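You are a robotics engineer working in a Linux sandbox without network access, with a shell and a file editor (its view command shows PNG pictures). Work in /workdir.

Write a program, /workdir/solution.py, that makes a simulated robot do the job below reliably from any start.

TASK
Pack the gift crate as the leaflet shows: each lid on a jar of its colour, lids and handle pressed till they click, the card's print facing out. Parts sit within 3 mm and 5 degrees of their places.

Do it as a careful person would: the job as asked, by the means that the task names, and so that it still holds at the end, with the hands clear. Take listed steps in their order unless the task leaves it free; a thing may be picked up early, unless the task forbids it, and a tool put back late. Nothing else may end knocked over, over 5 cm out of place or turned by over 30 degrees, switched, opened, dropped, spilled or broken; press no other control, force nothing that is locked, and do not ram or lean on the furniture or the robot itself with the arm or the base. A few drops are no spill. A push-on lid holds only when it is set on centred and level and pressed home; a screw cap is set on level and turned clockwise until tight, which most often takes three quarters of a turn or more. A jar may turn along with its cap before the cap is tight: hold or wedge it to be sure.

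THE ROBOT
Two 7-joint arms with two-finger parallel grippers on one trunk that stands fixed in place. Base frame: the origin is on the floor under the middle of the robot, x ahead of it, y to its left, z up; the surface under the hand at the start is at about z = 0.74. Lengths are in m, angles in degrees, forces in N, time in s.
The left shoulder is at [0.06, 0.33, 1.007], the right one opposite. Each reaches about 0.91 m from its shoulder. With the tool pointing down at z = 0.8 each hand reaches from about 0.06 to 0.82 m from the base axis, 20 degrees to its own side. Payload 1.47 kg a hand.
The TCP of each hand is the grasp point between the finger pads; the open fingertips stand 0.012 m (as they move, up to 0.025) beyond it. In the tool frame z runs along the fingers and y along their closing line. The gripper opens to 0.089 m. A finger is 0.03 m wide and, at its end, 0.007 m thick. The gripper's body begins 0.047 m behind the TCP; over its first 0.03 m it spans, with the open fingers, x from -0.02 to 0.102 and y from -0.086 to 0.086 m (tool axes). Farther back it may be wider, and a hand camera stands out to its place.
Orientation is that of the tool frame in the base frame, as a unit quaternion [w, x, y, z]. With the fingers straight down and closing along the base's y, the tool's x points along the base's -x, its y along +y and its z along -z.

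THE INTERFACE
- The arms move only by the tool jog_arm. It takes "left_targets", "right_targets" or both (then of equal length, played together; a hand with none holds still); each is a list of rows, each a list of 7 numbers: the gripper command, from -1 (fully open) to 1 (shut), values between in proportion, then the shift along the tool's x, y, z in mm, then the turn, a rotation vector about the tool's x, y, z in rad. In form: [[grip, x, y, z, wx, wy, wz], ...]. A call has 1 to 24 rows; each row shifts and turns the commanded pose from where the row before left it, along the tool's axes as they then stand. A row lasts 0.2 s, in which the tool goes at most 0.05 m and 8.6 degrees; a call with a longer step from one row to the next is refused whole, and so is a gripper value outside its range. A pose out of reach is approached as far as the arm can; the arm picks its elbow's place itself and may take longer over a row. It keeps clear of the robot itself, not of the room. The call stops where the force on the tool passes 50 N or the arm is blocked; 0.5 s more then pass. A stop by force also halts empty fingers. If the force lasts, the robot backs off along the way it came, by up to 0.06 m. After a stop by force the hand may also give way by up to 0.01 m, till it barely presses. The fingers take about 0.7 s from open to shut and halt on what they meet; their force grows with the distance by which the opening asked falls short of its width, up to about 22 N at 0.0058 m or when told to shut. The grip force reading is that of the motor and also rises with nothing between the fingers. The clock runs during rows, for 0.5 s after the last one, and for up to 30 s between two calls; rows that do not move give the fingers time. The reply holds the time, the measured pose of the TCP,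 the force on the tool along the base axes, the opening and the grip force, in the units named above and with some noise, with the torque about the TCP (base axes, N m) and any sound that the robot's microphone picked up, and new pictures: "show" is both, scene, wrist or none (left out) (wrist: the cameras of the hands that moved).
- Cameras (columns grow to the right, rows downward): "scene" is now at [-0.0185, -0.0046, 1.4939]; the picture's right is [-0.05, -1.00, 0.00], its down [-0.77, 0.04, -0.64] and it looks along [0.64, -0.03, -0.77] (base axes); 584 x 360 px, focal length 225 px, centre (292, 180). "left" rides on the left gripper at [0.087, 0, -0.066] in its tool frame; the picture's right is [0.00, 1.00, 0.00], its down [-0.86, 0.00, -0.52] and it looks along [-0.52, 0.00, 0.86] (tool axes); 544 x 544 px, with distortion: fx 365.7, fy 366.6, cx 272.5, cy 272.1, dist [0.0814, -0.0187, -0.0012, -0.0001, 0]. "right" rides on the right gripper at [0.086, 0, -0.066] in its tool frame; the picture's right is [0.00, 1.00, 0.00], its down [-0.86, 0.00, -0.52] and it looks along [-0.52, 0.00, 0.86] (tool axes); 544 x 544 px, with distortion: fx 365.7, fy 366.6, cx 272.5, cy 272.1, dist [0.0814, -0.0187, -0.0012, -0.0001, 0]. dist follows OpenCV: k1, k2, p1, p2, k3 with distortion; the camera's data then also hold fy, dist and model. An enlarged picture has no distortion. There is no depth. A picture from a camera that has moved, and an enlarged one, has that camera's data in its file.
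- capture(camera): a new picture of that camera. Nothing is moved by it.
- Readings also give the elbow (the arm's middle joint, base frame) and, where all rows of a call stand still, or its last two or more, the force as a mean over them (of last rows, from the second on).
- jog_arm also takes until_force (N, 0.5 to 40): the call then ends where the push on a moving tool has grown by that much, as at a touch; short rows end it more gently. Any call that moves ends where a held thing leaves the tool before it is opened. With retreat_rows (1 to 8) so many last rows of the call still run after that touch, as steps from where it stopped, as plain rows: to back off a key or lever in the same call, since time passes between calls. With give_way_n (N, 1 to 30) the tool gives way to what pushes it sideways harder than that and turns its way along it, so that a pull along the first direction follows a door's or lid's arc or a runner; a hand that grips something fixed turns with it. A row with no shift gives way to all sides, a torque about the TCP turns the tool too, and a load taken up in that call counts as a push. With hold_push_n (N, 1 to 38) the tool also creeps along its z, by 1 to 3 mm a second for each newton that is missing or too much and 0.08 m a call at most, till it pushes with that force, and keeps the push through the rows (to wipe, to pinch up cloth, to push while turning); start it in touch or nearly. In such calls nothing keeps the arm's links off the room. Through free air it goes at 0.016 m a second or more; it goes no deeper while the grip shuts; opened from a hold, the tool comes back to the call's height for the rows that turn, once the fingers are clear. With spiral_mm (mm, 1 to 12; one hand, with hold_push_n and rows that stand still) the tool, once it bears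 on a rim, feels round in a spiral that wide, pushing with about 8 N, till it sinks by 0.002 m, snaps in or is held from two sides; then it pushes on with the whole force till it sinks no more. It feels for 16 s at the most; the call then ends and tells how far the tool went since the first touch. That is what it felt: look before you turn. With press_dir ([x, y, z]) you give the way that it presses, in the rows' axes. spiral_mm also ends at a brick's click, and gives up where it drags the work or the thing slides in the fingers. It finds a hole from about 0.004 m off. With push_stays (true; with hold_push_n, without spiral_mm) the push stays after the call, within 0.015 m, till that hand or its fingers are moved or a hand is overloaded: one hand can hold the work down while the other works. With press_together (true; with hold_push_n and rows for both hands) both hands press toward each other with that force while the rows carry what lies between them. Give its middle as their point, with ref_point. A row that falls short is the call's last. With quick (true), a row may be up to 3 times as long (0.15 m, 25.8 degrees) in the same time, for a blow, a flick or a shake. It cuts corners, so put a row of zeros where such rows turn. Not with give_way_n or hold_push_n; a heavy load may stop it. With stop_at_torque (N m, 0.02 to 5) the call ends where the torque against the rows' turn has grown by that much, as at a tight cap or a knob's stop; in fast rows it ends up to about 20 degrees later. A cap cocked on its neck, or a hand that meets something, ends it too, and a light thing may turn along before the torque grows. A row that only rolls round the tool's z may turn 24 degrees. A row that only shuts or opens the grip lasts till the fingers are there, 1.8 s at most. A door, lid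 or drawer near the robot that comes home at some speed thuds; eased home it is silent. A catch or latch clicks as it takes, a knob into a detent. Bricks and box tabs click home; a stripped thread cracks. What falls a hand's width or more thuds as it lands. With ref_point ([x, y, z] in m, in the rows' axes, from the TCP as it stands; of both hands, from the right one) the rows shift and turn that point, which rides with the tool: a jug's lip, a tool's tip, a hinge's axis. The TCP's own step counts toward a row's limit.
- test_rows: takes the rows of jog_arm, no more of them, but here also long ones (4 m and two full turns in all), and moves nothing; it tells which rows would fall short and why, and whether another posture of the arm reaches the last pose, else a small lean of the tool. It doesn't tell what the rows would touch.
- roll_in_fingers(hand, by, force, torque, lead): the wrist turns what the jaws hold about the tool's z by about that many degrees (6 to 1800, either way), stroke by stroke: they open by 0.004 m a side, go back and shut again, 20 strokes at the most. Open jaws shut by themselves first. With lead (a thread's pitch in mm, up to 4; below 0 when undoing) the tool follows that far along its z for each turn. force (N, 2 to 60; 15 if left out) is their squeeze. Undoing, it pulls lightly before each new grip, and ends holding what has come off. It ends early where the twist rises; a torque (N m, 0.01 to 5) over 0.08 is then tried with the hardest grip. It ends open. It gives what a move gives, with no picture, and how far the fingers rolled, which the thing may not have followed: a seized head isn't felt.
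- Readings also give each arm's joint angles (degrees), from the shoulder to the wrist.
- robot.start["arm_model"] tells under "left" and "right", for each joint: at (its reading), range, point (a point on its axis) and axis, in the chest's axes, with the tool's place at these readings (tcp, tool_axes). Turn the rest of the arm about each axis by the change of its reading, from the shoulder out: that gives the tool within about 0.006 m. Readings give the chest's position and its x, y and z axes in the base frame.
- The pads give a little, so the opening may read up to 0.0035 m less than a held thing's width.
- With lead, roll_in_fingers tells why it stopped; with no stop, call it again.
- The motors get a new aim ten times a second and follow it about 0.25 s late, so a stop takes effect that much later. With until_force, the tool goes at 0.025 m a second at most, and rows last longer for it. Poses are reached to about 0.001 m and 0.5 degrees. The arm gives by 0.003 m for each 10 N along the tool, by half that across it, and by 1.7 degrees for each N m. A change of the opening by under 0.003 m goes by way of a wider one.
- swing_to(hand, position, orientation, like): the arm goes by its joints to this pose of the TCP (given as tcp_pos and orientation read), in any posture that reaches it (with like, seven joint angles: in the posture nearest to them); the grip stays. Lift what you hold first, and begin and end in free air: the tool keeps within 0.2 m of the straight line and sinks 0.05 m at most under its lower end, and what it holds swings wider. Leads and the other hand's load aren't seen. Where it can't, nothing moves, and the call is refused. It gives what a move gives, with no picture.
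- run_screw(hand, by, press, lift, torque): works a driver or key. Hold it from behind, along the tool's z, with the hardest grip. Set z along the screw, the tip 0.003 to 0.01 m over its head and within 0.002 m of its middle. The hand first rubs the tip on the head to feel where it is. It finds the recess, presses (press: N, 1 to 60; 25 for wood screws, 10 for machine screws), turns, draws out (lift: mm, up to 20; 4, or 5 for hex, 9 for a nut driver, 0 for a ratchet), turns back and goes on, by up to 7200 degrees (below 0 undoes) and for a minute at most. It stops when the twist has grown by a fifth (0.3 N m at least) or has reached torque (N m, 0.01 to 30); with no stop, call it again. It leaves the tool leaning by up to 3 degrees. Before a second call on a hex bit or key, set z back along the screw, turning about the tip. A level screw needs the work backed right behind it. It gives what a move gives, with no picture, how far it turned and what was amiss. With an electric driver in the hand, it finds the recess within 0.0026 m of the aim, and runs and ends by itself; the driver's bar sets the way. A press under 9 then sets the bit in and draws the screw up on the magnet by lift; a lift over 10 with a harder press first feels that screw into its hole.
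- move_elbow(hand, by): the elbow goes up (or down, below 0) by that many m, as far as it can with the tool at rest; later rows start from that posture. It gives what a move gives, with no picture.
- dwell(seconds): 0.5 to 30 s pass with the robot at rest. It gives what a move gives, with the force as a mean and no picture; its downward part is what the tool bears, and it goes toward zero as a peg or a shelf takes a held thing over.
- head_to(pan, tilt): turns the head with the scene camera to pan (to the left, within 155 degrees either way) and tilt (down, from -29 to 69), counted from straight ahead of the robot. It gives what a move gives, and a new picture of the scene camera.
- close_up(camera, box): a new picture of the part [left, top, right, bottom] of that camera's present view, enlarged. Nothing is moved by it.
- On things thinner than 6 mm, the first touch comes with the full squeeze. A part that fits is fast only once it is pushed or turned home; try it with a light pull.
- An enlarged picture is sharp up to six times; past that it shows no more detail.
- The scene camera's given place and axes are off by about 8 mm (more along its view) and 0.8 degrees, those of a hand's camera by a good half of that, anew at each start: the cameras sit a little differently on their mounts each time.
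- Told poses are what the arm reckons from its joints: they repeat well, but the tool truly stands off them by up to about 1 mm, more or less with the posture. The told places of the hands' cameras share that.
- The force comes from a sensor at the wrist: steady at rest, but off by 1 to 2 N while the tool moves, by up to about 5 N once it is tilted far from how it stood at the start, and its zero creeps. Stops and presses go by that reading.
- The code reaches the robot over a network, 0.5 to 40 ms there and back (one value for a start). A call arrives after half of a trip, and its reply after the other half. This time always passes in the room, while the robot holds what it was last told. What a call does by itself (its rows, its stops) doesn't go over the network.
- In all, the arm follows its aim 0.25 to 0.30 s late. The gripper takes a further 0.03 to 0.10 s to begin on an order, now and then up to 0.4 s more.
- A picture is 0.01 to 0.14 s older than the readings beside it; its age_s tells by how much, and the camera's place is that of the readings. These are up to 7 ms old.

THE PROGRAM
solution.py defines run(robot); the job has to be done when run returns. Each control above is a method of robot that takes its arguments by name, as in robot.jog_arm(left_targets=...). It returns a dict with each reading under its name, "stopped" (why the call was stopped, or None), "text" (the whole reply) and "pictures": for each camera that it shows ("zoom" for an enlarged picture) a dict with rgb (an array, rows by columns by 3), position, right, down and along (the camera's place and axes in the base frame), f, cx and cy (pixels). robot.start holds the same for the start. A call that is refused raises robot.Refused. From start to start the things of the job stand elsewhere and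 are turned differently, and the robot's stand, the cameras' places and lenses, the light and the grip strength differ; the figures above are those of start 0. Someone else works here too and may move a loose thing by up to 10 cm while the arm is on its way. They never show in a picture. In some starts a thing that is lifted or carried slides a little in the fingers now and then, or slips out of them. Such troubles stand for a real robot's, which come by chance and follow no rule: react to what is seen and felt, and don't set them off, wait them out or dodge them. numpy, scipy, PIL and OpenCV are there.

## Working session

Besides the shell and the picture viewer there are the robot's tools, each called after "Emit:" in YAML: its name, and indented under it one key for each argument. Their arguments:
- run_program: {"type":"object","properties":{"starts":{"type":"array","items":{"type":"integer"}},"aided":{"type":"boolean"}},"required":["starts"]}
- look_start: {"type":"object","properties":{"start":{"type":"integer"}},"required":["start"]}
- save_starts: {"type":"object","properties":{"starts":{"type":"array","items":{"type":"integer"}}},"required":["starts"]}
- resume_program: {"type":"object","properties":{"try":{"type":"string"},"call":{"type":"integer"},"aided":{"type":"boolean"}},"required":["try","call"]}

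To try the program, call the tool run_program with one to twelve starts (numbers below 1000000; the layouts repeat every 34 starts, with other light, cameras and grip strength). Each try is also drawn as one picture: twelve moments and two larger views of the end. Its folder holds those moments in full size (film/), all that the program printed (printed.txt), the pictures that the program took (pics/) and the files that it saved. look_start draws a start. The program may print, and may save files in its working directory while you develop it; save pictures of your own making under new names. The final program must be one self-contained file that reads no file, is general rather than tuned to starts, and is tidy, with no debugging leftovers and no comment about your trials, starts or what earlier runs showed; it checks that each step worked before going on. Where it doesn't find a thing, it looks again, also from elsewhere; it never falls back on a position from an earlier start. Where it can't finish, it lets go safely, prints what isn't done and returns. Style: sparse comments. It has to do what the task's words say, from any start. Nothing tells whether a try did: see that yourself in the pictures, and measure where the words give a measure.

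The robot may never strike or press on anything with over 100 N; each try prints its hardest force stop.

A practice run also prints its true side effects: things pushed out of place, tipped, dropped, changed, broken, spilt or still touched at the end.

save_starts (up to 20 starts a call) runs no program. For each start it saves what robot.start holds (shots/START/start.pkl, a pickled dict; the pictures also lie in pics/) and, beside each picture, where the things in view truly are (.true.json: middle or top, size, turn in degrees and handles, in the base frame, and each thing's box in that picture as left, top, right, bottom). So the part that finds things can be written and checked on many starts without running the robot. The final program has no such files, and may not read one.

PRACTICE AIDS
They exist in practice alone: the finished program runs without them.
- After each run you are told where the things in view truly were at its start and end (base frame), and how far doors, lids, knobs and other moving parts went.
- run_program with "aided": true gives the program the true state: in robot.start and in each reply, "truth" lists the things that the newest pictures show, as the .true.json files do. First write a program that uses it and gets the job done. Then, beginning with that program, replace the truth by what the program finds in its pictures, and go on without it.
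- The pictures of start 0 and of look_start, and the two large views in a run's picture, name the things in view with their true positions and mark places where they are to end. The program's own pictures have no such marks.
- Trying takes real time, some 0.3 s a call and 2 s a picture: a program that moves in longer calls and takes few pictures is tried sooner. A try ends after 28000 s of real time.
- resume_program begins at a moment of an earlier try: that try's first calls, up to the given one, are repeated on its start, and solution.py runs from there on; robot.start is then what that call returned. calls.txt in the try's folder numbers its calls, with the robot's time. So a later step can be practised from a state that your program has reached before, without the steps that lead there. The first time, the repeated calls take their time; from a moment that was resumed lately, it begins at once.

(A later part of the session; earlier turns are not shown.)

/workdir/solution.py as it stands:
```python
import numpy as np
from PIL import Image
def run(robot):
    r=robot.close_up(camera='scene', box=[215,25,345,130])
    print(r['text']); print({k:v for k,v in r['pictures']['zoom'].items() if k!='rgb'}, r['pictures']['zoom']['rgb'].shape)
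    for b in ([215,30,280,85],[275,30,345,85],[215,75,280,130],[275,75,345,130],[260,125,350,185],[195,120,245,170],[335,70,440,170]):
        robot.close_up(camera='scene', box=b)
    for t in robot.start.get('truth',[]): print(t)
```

View /workdir/pics/m0.png

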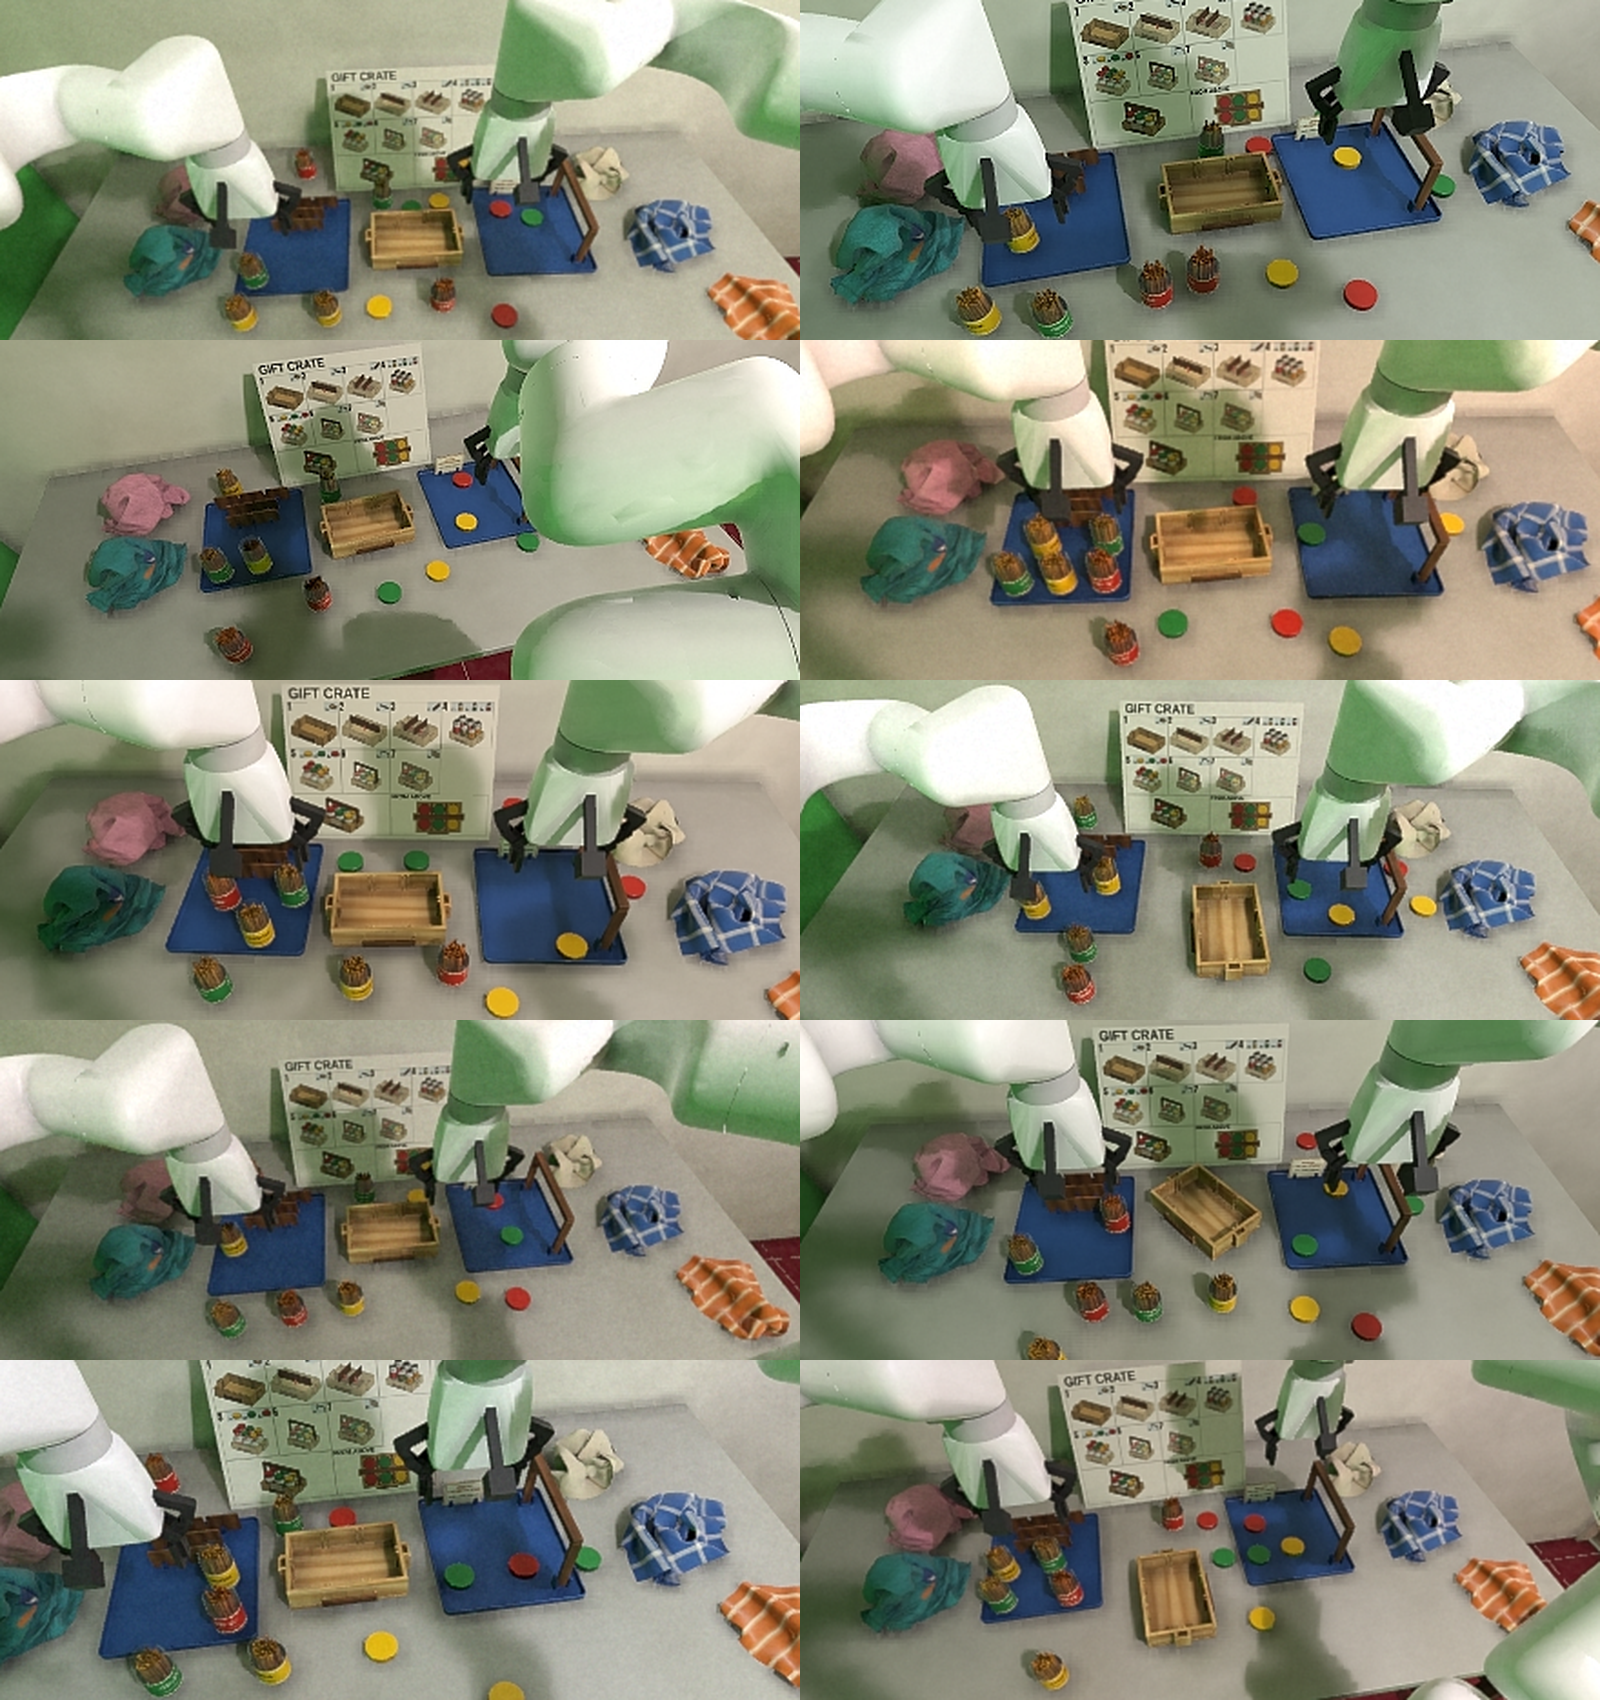

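View /workdir/pics/m1.png

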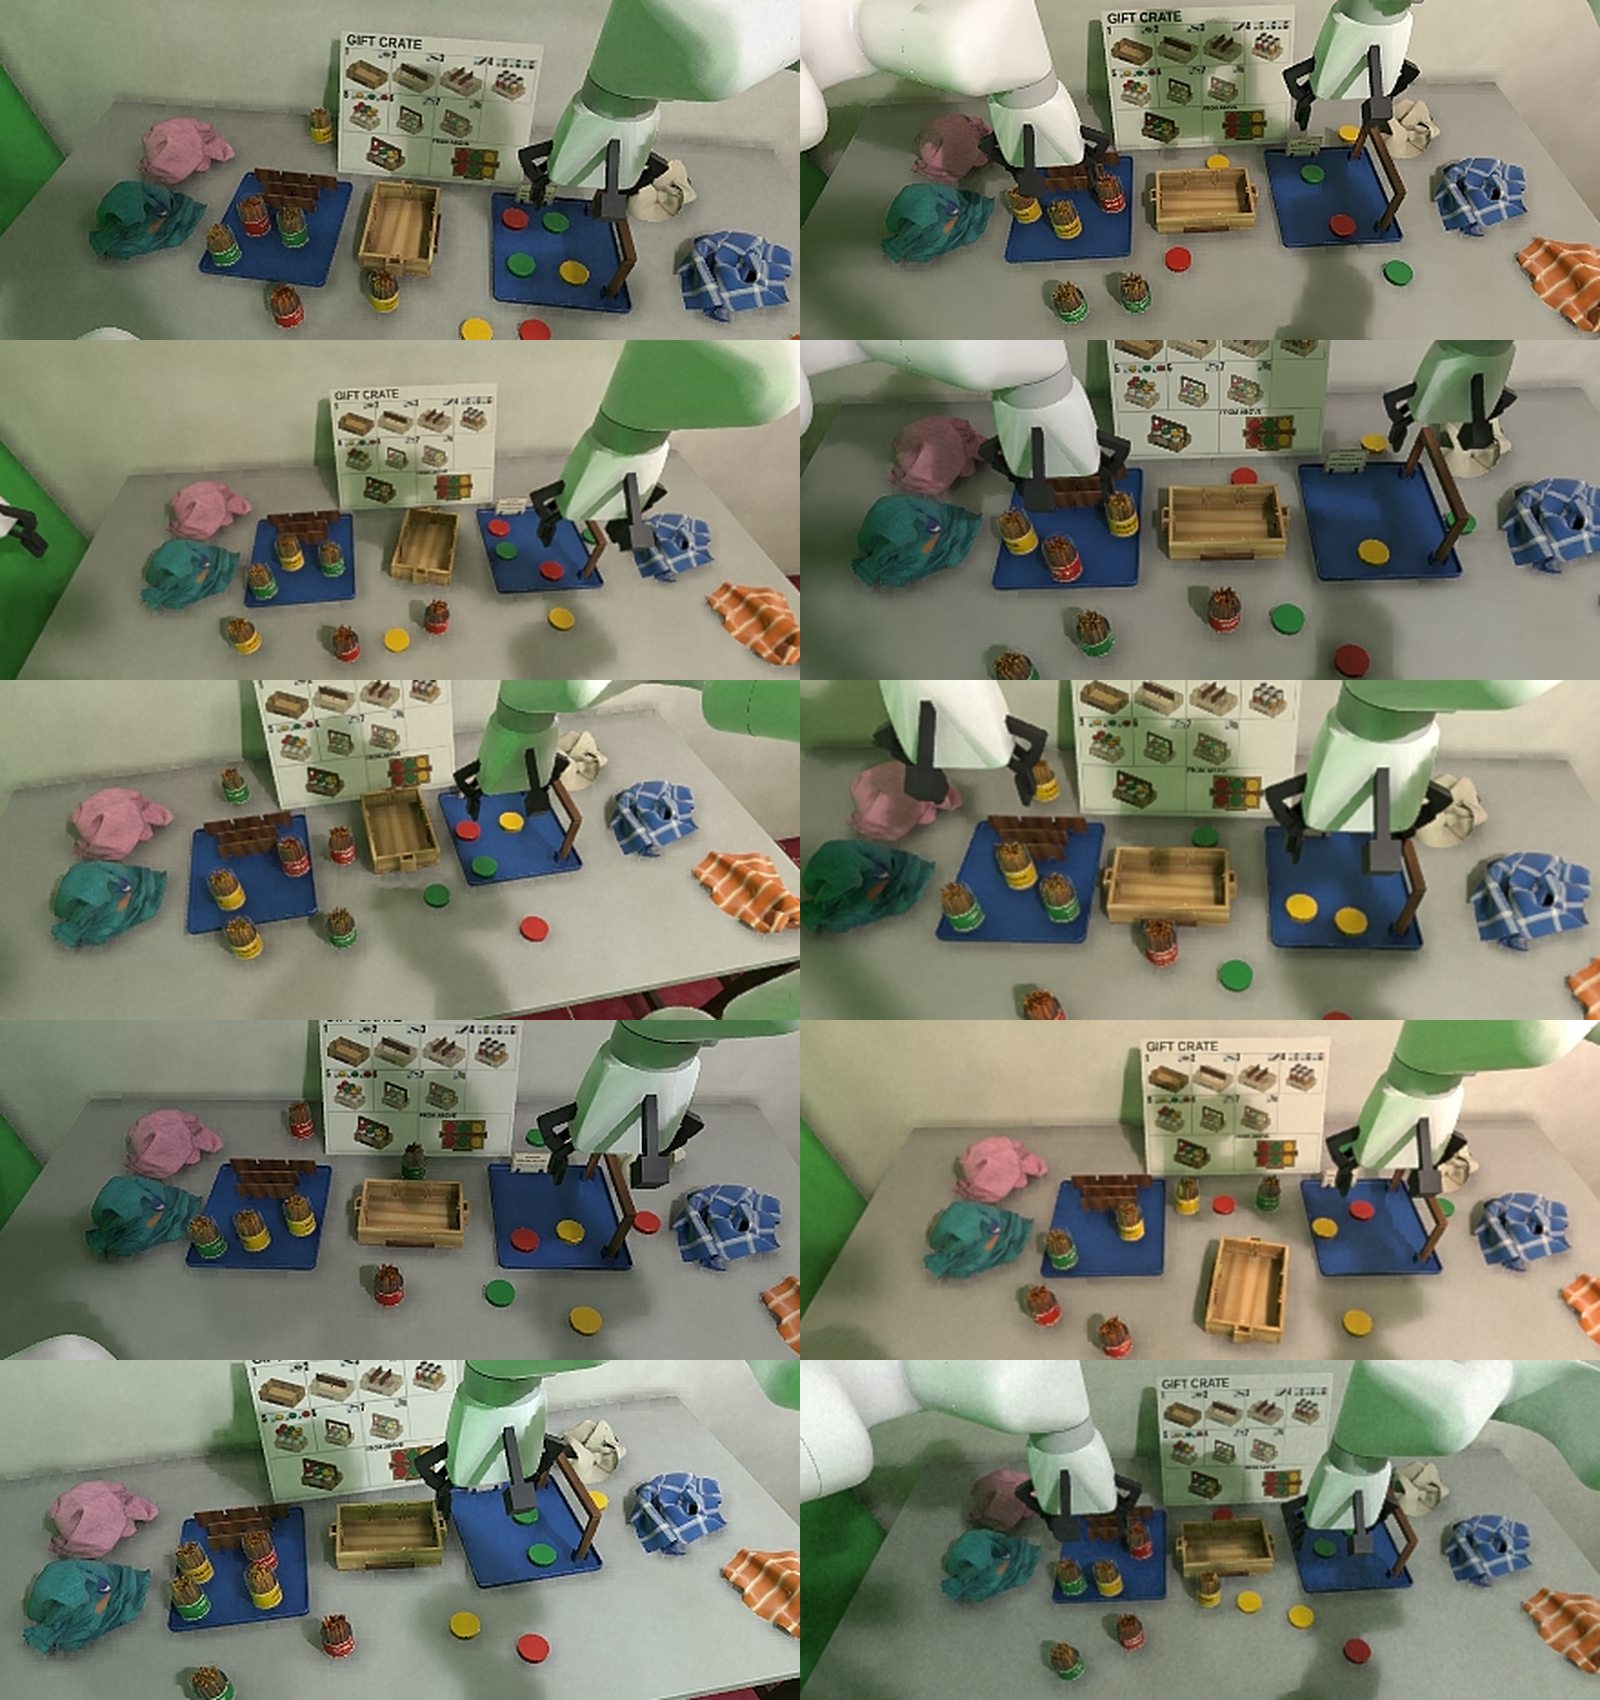

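```bash
cd /workdir; python3 - <<'EOF'
import json,glob,pickle,numpy as np
J=[];L=[]
for s in range(20):
    names={}
    for c in ('scene','left','right'):
        for t in json.load(open(f'/workdir/shots/{s}/pics/000_{c}.true.json'))['things']:
            names[(t['name'],tuple(t.get('centre',[])))]=t
    d=pickle.load(open(f'shots/{s}/start.pkl','rb'))
    o=[f'{s:2d}']
    for k,t in sorted(names.items()):
        if t['name'] in('gift crate','long divider','gift card') or 'hand' in t['name']: o.append(f"{t['name'][5:]} {t['centre']} {t['yaw']}")
        if 'jar' in t['name']: J.append(t['centre'])
        if 'lid' in t['name']: L.append(t['centre'])
    print(*o, len(names)); print('      ',d['left_tcp_pos'],d['left_orientation'],d['right_tcp_pos'],d['right_orientation'],d['pictures']['scene']['f'],d['pictures']['left']['f'],d['pictures']['right']['f'],d['chest position'])
J=np.array(J);L=np.array(L)
print(J.min(0),J.max(0),L.min(0),L.max(0))
import cv2
im=np.full((800,1400,3),255,np.uint8)
for P,c in((J,(0,0,255)),(L,(255,0,0))):
    for p in P: cv2.circle(im,(int(700-p[1]*1000),int(1000-p[0]*1000)),5,c,-1)
for y in np.arange(-.6,.7,.1): cv2.line(im,(int(700-y*1000),0),(int(700-y*1000),800),(200,200,200)); cv2.putText(im,f'{y:.1f}',(int(700-y*1000),20),0,.5,(0,0,0))
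for x in np.arange(.3,1,.1): cv2.line(im,(0,int(1000-x*1000)),(1400,int(1000-x*1000)),(200,200,200)); cv2.putText(im,f'{x:.1f}',(0,int(1000-x*1000)),0,.5,(0,0,0))
cv2.imwrite('pics/m.png',im)
EOF
```

```text
 0 card [0.748, -0.31, 0.774] -91.0 crate [0.59, -0.06, 0.764] -90.0 divider [0.728, 0.22, 0.766] -90.0 16
       [0.4122, 0.2096, 1.0322] [-0.002, -0.001, 1.0, 0.0] [0.4301, -0.1716, 1.0676] [0.001, 0.0, 1.0, 0.0] 224.8 365.7 365.7 [-0.0002, -0.0002, 1.007]
 1 card [0.782, -0.404, 0.774] -90.0 crate [0.646, -0.176, 0.764] -91.0 divider [0.788, 0.134, 0.766] -89.0 16
       [0.4463, 0.1223, 0.9929] [0.0, -0.001, 1.0, 0.0] [0.4637, -0.315, 1.0489] [0.0, 0.0, 1.0, 0.0] 289.9 365.7 365.7 [-0.0001, 0.0001, 1.0068]
 2 card [0.782, -0.354, 0.774] -90.0 crate [0.628, -0.095, 0.764] -87.0 divider [0.791, 0.177, 0.766] -91.0 16
       [0.484, 0.6248, 1.0226] [0.001, 0.0, 1.0, 0.0] [0.4309, -0.3156, 1.0508] [0.0, 0.0, 1.0, 0.001] 217.7 365.7 365.7 [-0.0001, 0.0002, 1.007]
 3 card [0.732, -0.304, 0.774] -90.0 crate [0.585, -0.047, 0.764] -85.0 divider [0.731, 0.233, 0.766] -89.0 16
       [0.4429, 0.1336, 1.0306] [-0.001, 0.0, 1.0, 0.001] [0.4067, -0.221, 1.0542] [0.0, 0.0, 1.0, 0.0] 271.6 365.7 365.7 [0.0001, 0.0001, 1.007]
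 4 card [0.732, -0.204, 0.774] -90.0 crate [0.572, 0.054, 0.764] -88.0 divider [0.74, 0.322, 0.766] -91.0 16
       [0.4189, 0.1977, 1.0525] [0.0, -0.001, 1.0, 0.0] [0.4316, -0.1669, 1.0397] [-0.001, 0.0, 1.0, 0.0] 281.5 365.7 365.7 [0.0, -0.0002, 1.0069]
 5 card [0.782, -0.254, 0.774] -90.0 crate [0.524, -0.045, 0.764] -176.0 divider [0.778, 0.27, 0.766] -90.0 16
       [0.438, 0.2304, 0.9915] [0.001, 0.0, 1.0, 0.0] [0.4294, -0.1731, 1.0281] [0.0, -0.001, 1.0, 0.0] 245.8 365.7 365.7 [0.0, -0.0, 1.007]
 6 card [0.732, -0.304, 0.774] -90.0 crate [0.59, -0.06, 0.764] -90.0 divider [0.728, 0.22, 0.766] -90.0 16
       [0.4209, 0.1924, 1.0165] [0.0, 0.0, 1.0, 0.0] [0.4338, -0.1581, 1.0334] [-0.002, 0.0, 1.0, -0.001] 223.7 365.7 365.7 [-0.0, 0.0001, 1.0071]
 7 card [0.732, -0.304, 0.774] -90.0 crate [0.624, -0.057, 0.764] -142.0 divider [0.728, 0.22, 0.766] -90.0 16
       [0.4413, 0.1398, 1.0377] [0.0, 0.0, 1.0, 0.0] [0.3888, -0.2509, 1.0752] [0.0, 0.0, 1.0, 0.0] 242.7 365.7 365.7 [-0.0001, 0.0, 1.007]
 8 card [0.732, -0.254, 0.774] -90.0 crate [0.59, -0.01, 0.764] -90.0 divider [0.728, 0.27, 0.766] -90.0 16
       [0.4078, 0.2191, 1.033] [0.0, -0.001, 1.0, 0.0] [0.4333, -0.1629, 1.0638] [0.001, 0.0, 1.0, 0.0] 291.9 365.7 365.7 [0.0, 0.0001, 1.0069]
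 9 card [0.732, -0.304, 0.774] -90.0 crate [0.462, -0.053, 0.764] 1.0 divider [0.728, 0.23, 0.766] -90.0 16
       [0.4362, 0.1549, 1.0508] [0.002, 0.001, 1.0, 0.001] [0.5707, -0.3004, 1.0083] [0.001, 0.0, 1.0, 0.0] 221.5 365.7 365.7 [0.0002, 0.0, 1.007]
10 card [0.732, -0.204, 0.774] -90.0 crate [0.614, 0.067, 0.764] -1.0 divider [0.724, 0.319, 0.766] -92.0 16
       [0.3254, 0.6299, 1.0558] [0.0, 0.0, 1.0, 0.0] [0.4304, -0.1713, 1.0575] [0.001, 0.001, 1.0, 0.0] 263.2 365.7 365.7 [-0.0, 0.0002, 1.0069]
11 card [0.732, -0.304, 0.774] -90.0 crate [0.59, -0.06, 0.764] -90.0 divider [0.728, 0.22, 0.766] -90.0 16
       [0.431, 0.1684, 1.0212] [0.0, -0.001, 1.0, 0.0] [0.4491, -0.2294, 1.0974] [0.001, 0.001, 1.0, 0.0] 246.2 365.7 365.7 [0.0001, 0.0, 1.0071]
12 card [0.782, -0.354, 0.774] -90.0 crate [0.67, -0.114, 0.764] 165.0 divider [0.785, 0.191, 0.766] -89.0 16
       [0.4905, 0.6134, 1.0016] [-0.002, 0.001, 1.0, 0.0] [0.3686, -0.2792, 1.0938] [-0.001, 0.0, 1.0, 0.001] 222.7 365.7 365.7 [-0.0001, -0.0, 1.0072]
13 card [0.732, -0.304, 0.774] -90.0 crate [0.59, -0.06, 0.764] -90.0 divider [0.728, 0.22, 0.766] -90.0 16
       [0.4363, 0.1539, 1.0153] [0.0, 0.0, 1.0, 0.0] [0.5408, -0.3394, 0.9925] [0.0, 0.001, 1.0, 0.0] 285.9 365.7 365.7 [0.0, -0.0001, 1.007]
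14 card [0.787, -0.354, 0.774] -91.0 crate [0.7, -0.155, 0.764] -1.0 divider [0.778, 0.17, 0.766] -90.0 16
       [0.3996, 0.5406, 1.0679] [-0.002, 0.003, 1.0, 0.0] [0.4824, -0.2754, 0.999] [0.0, 0.0, 1.0, 0.001] 257.0 365.7 365.7 [0.0, 0.0001, 1.0068]
15 card [0.732, -0.204, 0.774] -90.0 crate [0.579, 0.058, 0.764] -90.0 divider [0.728, 0.32, 0.766] -90.0 16
       [0.4398, 0.2461, 1.0934] [0.001, 0.0, 1.0, 0.0] [0.3657, -0.1406, 1.0882] [0.0, 0.0, 1.0, 0.0] 294.5 365.7 365.7 [-0.0, -0.0, 1.007]
16 card [0.782, -0.254, 0.774] -90.0 crate [0.636, 0.002, 0.764] -91.0 divider [0.767, 0.304, 0.766] -91.0 16
       [0.4554, 0.6615, 1.0171] [0.0, 0.0, 1.0, 0.0] [0.4085, -0.2178, 1.0972] [0.0, 0.0, 1.0, 0.0] 268.2 365.7 365.7 [0.0002, 0.0, 1.0071]
17 card [0.782, -0.354, 0.774] -90.0 crate [0.485, -0.109, 0.764] 169.0 divider [0.789, 0.179, 0.766] -90.0 16
       [0.4678, 0.6461, 0.9995] [0.0, 0.0, 1.0, 0.0] [0.4303, -0.2547, 1.0802] [-0.001, 0.0, 1.0, 0.0] 255.0 365.7 365.7 [-0.0001, -0.0002, 1.0069]
18 card [0.782, -0.354, 0.774] -90.0 crate [0.672, -0.121, 0.764] -98.0 divider [0.789, 0.164, 0.766] -92.0 16
       [0.4788, 0.6324, 0.9916] [0.001, 0.001, 1.0, 0.0] [0.4164, -0.2012, 1.0706] [0.0, 0.0, 1.0, 0.001] 279.1 365.7 365.7 [-0.0001, -0.0, 1.007]
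19 card [0.786, -0.343, 0.774] -88.0 crate [0.647, -0.093, 0.764] -88.0 divider [0.778, 0.17, 0.766] -90.0 16
       [0.4407, 0.1416, 1.048] [0.0, 0.0, 1.0, 0.0] [0.4367, -0.228, 1.008] [0.0, 0.0, 1.0, 0.0] 229.6 365.7 365.7 [0.0, -0.0, 1.007]
[ 0.297 -0.184  0.782] [0.908 0.405 0.786] [ 0.307 -0.599  0.746] [0.914 0.138 0.75 ]
```

View /workdir/pics/m.png

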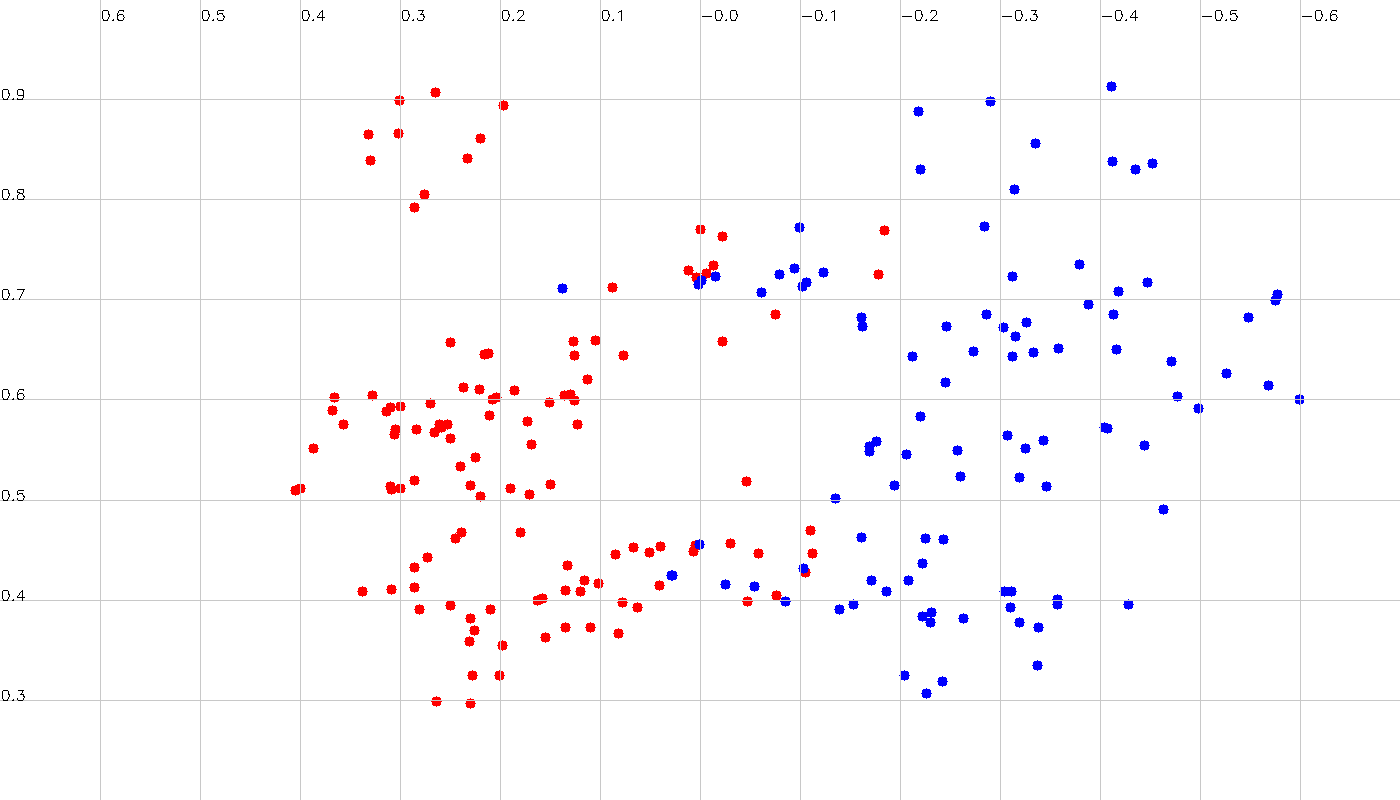

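```bash
mkdir -p /workdir/dev; cd /workdir/dev; cat > xlib.py <<'EOF'
import numpy as np, pickle, time
from scipy.spatial.transform import Rotation as Rot
DOWN=np.diag([-1.,1,-1])
def rz(d): return Rot.from_euler('z',d,degrees=True).as_matrix()
def ry(d): return Rot.from_euler('y',d,degrees=True).as_matrix()
def rx(d): return Rot.from_euler('x',d,degrees=True).as_matrix()
def ori(yaw,tilt=0,roll=0): return rz(yaw)@DOWN@ry(tilt)@rx(roll)
class X:
    def __init__(s,robot):
        s.r=robot; s.last=dict(robot.start); s.grip={'left':-1,'right':-1}; s.log=[]
    def upd(s,r):
        s.last.update({k:v for k,v in r.items() if k!='pictures'}); return r
    def pose(s,h):
        q=s.last[h+'_orientation']
        return np.array(s.last[h+'_tcp_pos']),Rot.from_quat([q[1],q[2],q[3],q[0]]).as_matrix()
    def rows(s,h,p,R,step=.045,turn=8):
        p0,R0=s.pose(h); p=np.array(p,float)
        w=Rot.from_matrix(R0.T@R).as_rotvec()
        n=int(max(1,np.ceil(np.linalg.norm(p-p0)/step),np.ceil(np.degrees(np.linalg.norm(w))/turn)))
        return [[s.grip[h],*((R0@Rot.from_rotvec(w*i/n).as_matrix()).T@(p-p0)/n*1000),*(w/n)] for i in range(n)]
    def go(s,h,p,R,step=.045,turn=8,**k):
        rows=[[float(x) for x in r] for r in s.rows(h,p,R,step,turn)]
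        for i in range(0,len(rows),24):
            r=s.upd(s.r.jog_arm(**{h+'_targets':rows[i:i+24]},**k))
            if r['stopped']: break
        p1,R1=s.pose(h)
        print(h,'go',np.round(p,4),'err',np.round((p1-p)*1000,1),np.round(np.degrees(Rot.from_matrix(R1@R.T).as_rotvec()),2),r['stopped'],r[h+'_joint angles'],r[h+'_contact_force'],'t',r['t'])
        return r
    def g(s,h,v,n=1):
        s.grip[h]=v
        r=s.upd(s.r.jog_arm(**{h+'_targets':[[v,0,0,0,0,0,0]]*n}))
        print(h,'grip',v,r[h+'_width'],r[h+'_finger_force'],r[h+'_contact_force'],'t',r['t']); return r
    def pic(s,h,box=None,tag=''):
        r=s.r.close_up(camera=h,box=box) if box else s.r.capture(camera=h)
        P=r['pictures']['zoom' if box else h]
        s.log.append(dict(h=h,tag=tag,pic=P,state={k:v for k,v in s.last.items() if k not in('pictures','arm_model','text')},text=r['text'],truth=r.get('truth')))
        return r
    def save(s): pickle.dump(s.log,open('log.pkl','wb'))
EOF
cat > e1.py <<'EOF'
def run(robot):
    x=X(robot)
    x.go('left',[.42,.35,1.03],ori(20))
    h='right'
    r=x.go(h,[.60,-.06,.93],ori(0)); print(r['text'])
    r=x.pic(h); print(r['text'], r.keys())
    x.go(h,[.60,-.06,.93],ori(0))
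    x.go(h,[.60,-.06,.93],ori(0))
    for yaw in (-60,-120,-180,-240):
        x.go(h,[.60,-.06,.93],ori(yaw)); x.pic(h)
    x.go(h,[.60,-.06,.93],ori(-180))
    x.go(h,[.55,-.06,.98],ori(-180));x.pic(h)
    x.go(h,[.60,-.06,.93],ori(-90))
    x.go(h,[.59,-.13,.90],ori(-90,20)); x.pic(h)
    x.go(h,[.62,-.06,.90],ori(0,25)); x.pic(h)
    x.go(h,[.55,-.06,.88],ori(0,0)); x.pic(h)
    x.pic(h,[180,200,360,380])
    x.pic(h,[30,280,210,460])
    x.pic('scene',[220,60,400,220])
    r=robot.test_rows(right_targets=[[-1,-300,0,0,0,0,0]]); print(r['text'], r.keys())
    r=robot.test_rows(right_targets=[[-1,0,0,0,0,0,-1.5],[-1,0,0,0,0,0,3]]); print(r['text'])
    x.save()
EOF
cat xlib.py e1.py > ../solution.py
```

```text
(no output)
```

Emit:
run_program:
  starts: [11]
  aided: true

```text
start 11: the program ran to its end; ended at 27 s after 28 calls; force stops 0; side effects: none; picture: runs/004_start11/film.png
truly, at the start (base frame, m): gift crate middle [0.59, -0.06, 0.764], turned -90.0 degrees; long divider middle [0.728, 0.22, 0.766], turned -90.0 degrees; short divider middle [0.654, 0.22, 0.766], turned 0.0 degrees; short divider middle [0.691, 0.22, 0.766], turned 0.0 degrees; chilli jar middle [0.605, 0.136, 0.786], turned 26.0 degrees; chilli jar middle [0.793, 0.286, 0.782], turned 39.0 degrees; celery jar middle [0.355, 0.198, 0.782], turned -130.0 degrees; celery jar middle [0.367, 0.082, 0.782], turned -160.0 degrees; cheese jar middle [0.589, 0.314, 0.786], turned 157.0 degrees; cheese jar middle [0.543, 0.225, 0.786], turned 22.0 degrees; gift card middle [0.732, -0.304, 0.774], turned -90.0 degrees; red lid middle [0.514, -0.346, 0.75], turned -90.0 degrees; red lid middle [0.456, 0.001, 0.746], turned 114.0 degrees; green lid middle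 [0.396, -0.428, 0.746], turned -83.0 degrees; green lid middle [0.664, -0.315, 0.75], turned 6.0 degrees; yellow lid middle [0.714, -0.102, 0.746], turned -172.0 degrees
truly, at the end (base frame, m): gift crate middle [0.59, -0.06, 0.764], turned -90.0 degrees; long divider middle [0.728, 0.22, 0.766], turned -90.0 degrees; short divider middle [0.654, 0.22, 0.766], turned 0.0 degrees; short divider middle [0.691, 0.22, 0.766], turned 0.0 degrees; chilli jar middle [0.605, 0.136, 0.786], turned 26.0 degrees; chilli jar middle [0.793, 0.286, 0.782], turned 39.0 degrees; celery jar middle [0.355, 0.198, 0.782], turned -130.0 degrees; celery jar middle [0.367, 0.082, 0.782], turned -160.0 degrees; cheese jar middle [0.589, 0.314, 0.786], turned 157.0 degrees; cheese jar middle [0.543, 0.225, 0.786], turned 22.0 degrees; gift card middle [0.732, -0.304, 0.774], turned -90.0 degrees; red lid middle [0.514, -0.346, 0.75], turned -90.0 degrees; red lid middle [0.456, 0.001, 0.746], turned 114.0 degrees; green lid middle [0.396, -0.428, 0.746], turned -83.0 degrees; green lid middle [0.664, -0.315, 0.75], turned 6.0 degrees; yellow lid middle [0.714, -0.102, 0.746], turned -172.0 degrees
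ow: [0.2931, -0.356, 1.1899]
right joints allow a turn about the tool's z of: [310.0, -50.0]
chest position: [0.0001, 0.0, 1.0071]
chest axes: [[1.0, 0.0001, 0.0], [-0.0001, 1.0, 0.0], [0.0, 0.0, 1.0]]
head pan, tilt: [-4.2, 53.6]
taken dict_keys(['stopped', 'text', 'taken', 'truth', 'pictures'])
right go [ 0.6  -0.06  0.93] err [ 0.5  0.4 -0.4] [ 0.   -0.11 -0.11] None [161.7, -47.7, -112.3, 83.1, -44.3, 78.5, -128.6] [0.1, 0.1, -0.2] t 5.2
right go [ 0.6  -0.06  0.93] err [0.3 0.2 0.6] [ 0.   -0.11  0.34] None [161.7, -47.7, -112.1, 83.1, -44.3, 78.7, -129.1] [0.2, 0.0, -0.2] t 6.0
right go [ 0.6  -0.06  0.93] err [ 0.6 -0.4 -1.1] [-0.04  0.16 -0.1 ] None [166.2, -41.6, -122.2, 83.6, -35.7, 74.7, -72.9] [0.2, -0.5, -0.4] t 8.1
right go [ 0.6  -0.06  0.93] err [-0.9  0.3  0.2] [ 0.2   0.11 -0.16] None [167.2, -39.9, -124.5, 84.3, -33.2, 73.4, -14.0] [-0.2, 0.1, -0.3] t 10.3
right go [ 0.6  -0.06  0.93] err [ 0.4 -0.6  0.1] [-0.11 -0.    0.23] None [167.2, -40.2, -124.4, 83.9, -33.8, 73.8, 45.8] [0.2, -0.3, -0.2] t 12.6
right go [ 0.6  -0.06  0.93] err [-0.4  1.2  0.3] [ 0.1  -0.06 -0.16] None [166.7, -40.5, -123.5, 84.2, -34.4, 73.7, 106.8] [0.3, 0.0, -0.3] t 14.8
right go [ 0.6  -0.06  0.93] err [-0.4  0.3  0.4] [-0.11 -0.11  0.11] None [161.9, -47.2, -112.7, 83.3, -43.8, 78.4, 51.1] [0.0, 0.6, -0.1] t 16.9
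right go [ 0.55 -0.06  0.98] err [-0.3 -0.5 -0.5] [ 0.   -0.23  0.11] None [154.0, -37.8, -105.8, 91.6, -37.0, 79.0, 52.4] [0.0, 0.2, -0.1] t 18.1
right go [ 0.6  -0.06  0.93] err [0.1 0.2 0.6] [-0.08  0.41  0.16] None [159.1, -56.6, -101.2, 81.3, -54.9, 85.9, -34.4] [0.0, 0.1, -0.1] t 21.1
right go [ 0.59 -0.13  0.9 ] err [-0.4 -1.1 -0.7] [ 0.28 -0.05 -0.17] None [130.4, -65.6, -92.1, 104.2, -53.6, 66.4, -40.8] [-0.1, 0.0, 0.0] t 22.5
right go [ 0.62 -0.06  0.9 ] err [ -7.  -12.2  -0.3] [ -0.73  -1.1  -15.5 ] None [175.1, -75.4, -94.0, 43.1, -56.8, 111.5, -120.5] [-0.3, 0.2, -0.4] t 25.3
right go [ 0.55 -0.06  0.88] err [ 1.1 -1.1  0.4] [ 0.23  0.   -0.34] None [150.1, -70.5, -88.2, 97.5, -70.4, 89.0, -111.9] [0.1, -0.2, 0.3] t 26.7
right hand would fall short: row 1 (row 1: joint 1 at its end (1 is at the shoulder); short by 0.154 m and 0.0 degrees; no clear posture reaches the last pose from here) dict_keys(['stopped', 'text', 'right hand would fall short', 'truth', 'pictures'])
right hand would fall short: row 1, 2 (row 1: joint 7 at its end (1 is at the shoulder); short by 0.0 m and 20.0 degrees; another posture of the arm reaches the last pose)
```

```bash
cd /workdir; head -30 runs/004_start11/printed.txt | cut -c1-200; cat > dev/mont.py <<'EOF'
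import sys,pickle,numpy as np
from PIL import Image, ImageDraw
def mont(ims,cols,out='/workdir/pics/m.png',scale=1,labels=None):
    ims=[Image.fromarray(np.asarray(m,np.uint8)) if not isinstance(m,Image.Image) else m for m in ims]
    ims=[m.resize((int(m.width*scale),int(m.height*scale)),Image.LANCZOS) for m in ims]
    w=max(m.width for m in ims);h=max(m.height for m in ims)
    W=Image.new('RGB',(w*cols,h*((len(ims)+cols-1)//cols)))
    for i,m in enumerate(ims):
        W.paste(m,((i%cols)*w,(i//cols)*h)); ImageDraw.Draw(W).text(((i%cols)*w+3,(i//cols)*h+3),str(labels[i] if labels else i),fill=(255,0,255))
    W.save(out)
if __name__=='__main__':
    L=pickle.load(open(sys.argv[1]+'/log.pkl','rb'))
    idx=[int(a) for a in sys.argv[3:]] or range(len(L))
    mont([L[i]['pic']['rgb'] for i in idx],int(sys.argv[2]),labels=list(idx))
EOF
ls runs/004_start11; python3 dev/mont.py runs/004_start11 3
```

```text
left go [0.42 0.35 1.03] err [ 0.4 -0.1  0.2] [ 0.13 -0.09 -0.08] None [26.5, -25.6, -24.5, 128.8, -10.8, 75.0, -153.1] [-0.1, 0.4, 0.2] t 2.4
right go [ 0.6  -0.06  0.93] err [-0.8 -0.5  0.1] [-0.11  0.11 -0.11] None [161.6, -47.5, -112.3, 83.2, -44.1, 78.7, -128.7] [0.5, -0.2, 0.1] t 4.4
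t: 4.4
left_tcp_pos: [0.4204, 0.3494, 1.0303]
left_orientation: [0.001, -0.173, 0.985, 0.001]
left_contact_force: [-0.2, 0.4, 0.1]
left_moment: [-0.06, -0.02, 0.01]
left_width: 0.0888
left_finger_force: 0.1
left_joint angles: [26.5, -25.6, -24.4, 128.8, -10.8, 74.9, -153.0]
left_elbow: [-0.005, 0.3871, 1.2922]
right_tcp_pos: [0.5992, -0.0605, 0.9301]
right_orientation: [-0.001, 0.001, 1.0, -0.001]
right_contact_force: [0.5, -0.2, 0.1]
right_moment: [0.03, 0.07, 0.01]
right_width: 0.0888
right_finger_force: 0.2
right_joint angles: [161.6, -47.5, -112.3, 83.2, -44.1, 78.7, -128.7]
right_elbow: [0.2931, -0.356, 1.1899]
right joints allow a turn about the tool's z of: [310.0, -50.0]
chest position: [0.0001, 0.0, 1.0071]
chest axes: [[1.0, 0.0001, 0.0], [-0.0001, 1.0, 0.0], [0.0, 0.0, 1.0]]
head pan, tilt: [-4.2, 53.6]
taken dict_keys(['stopped', 'text', 'taken', 'truth', 'pictures'])
right go [ 0.6  -0.06  0.93] err [ 0.5  0.4 -0.4] [ 0.   -0.11 -0.11] None [161.7, -47.7, -112.3, 83.1, -44.3, 78.5, -128.6] [0.1, 0.1, -0.2] t 5.2
right go [ 0.6  -0.06  0.93] err [0.3 0.2 0.6] [ 0.   -0.11  0.34] None [161.7, -47.7, -112.1, 83.1, -44.3, 78.7, -129.1] [0.2, 0.0, -0.2] t 6.0
right go [ 0.6  -0.06  0.93] err [ 0.6 -0.4 -1.1] [-0.04  0.16 -0.1 ] None [166.2, -41.6, -122.2, 83.6, -35.7, 74.7, -72.9] [0.2, -0.5, -0.4] t 8.1
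right go [ 0.6  -0.06  0.93] err [-0.9  0.3  0.2] [ 0.2   0.11 -0.16] None [167.2, -39.9, -124.5, 84.3, -33.2, 73.4, -14.0] [-0.2, 0.1, -0.3] t 10.3
right go [ 0.6  -0.06  0.93] err [ 0.4 -0.6  0.1] [-0.11 -0.    0.23] None [167.2, -40.2, -124.4, 83.9, -33.8, 73.8, 45.8] [0.2, -0.3, -0.2] t 12.6
right go [ 0.6  -0.06  0.93] err [-0.4  1.2  0.3] [ 0.1  -0.06 -0.16] None [166.7, -40.5, -123.5, 84.2, -34.4, 73.7, 106.8] [0.3, 0.0, -0.3] t 14.8
calls.txt
film
film.png
log.pkl
pics
printed.txt
solution.py
```

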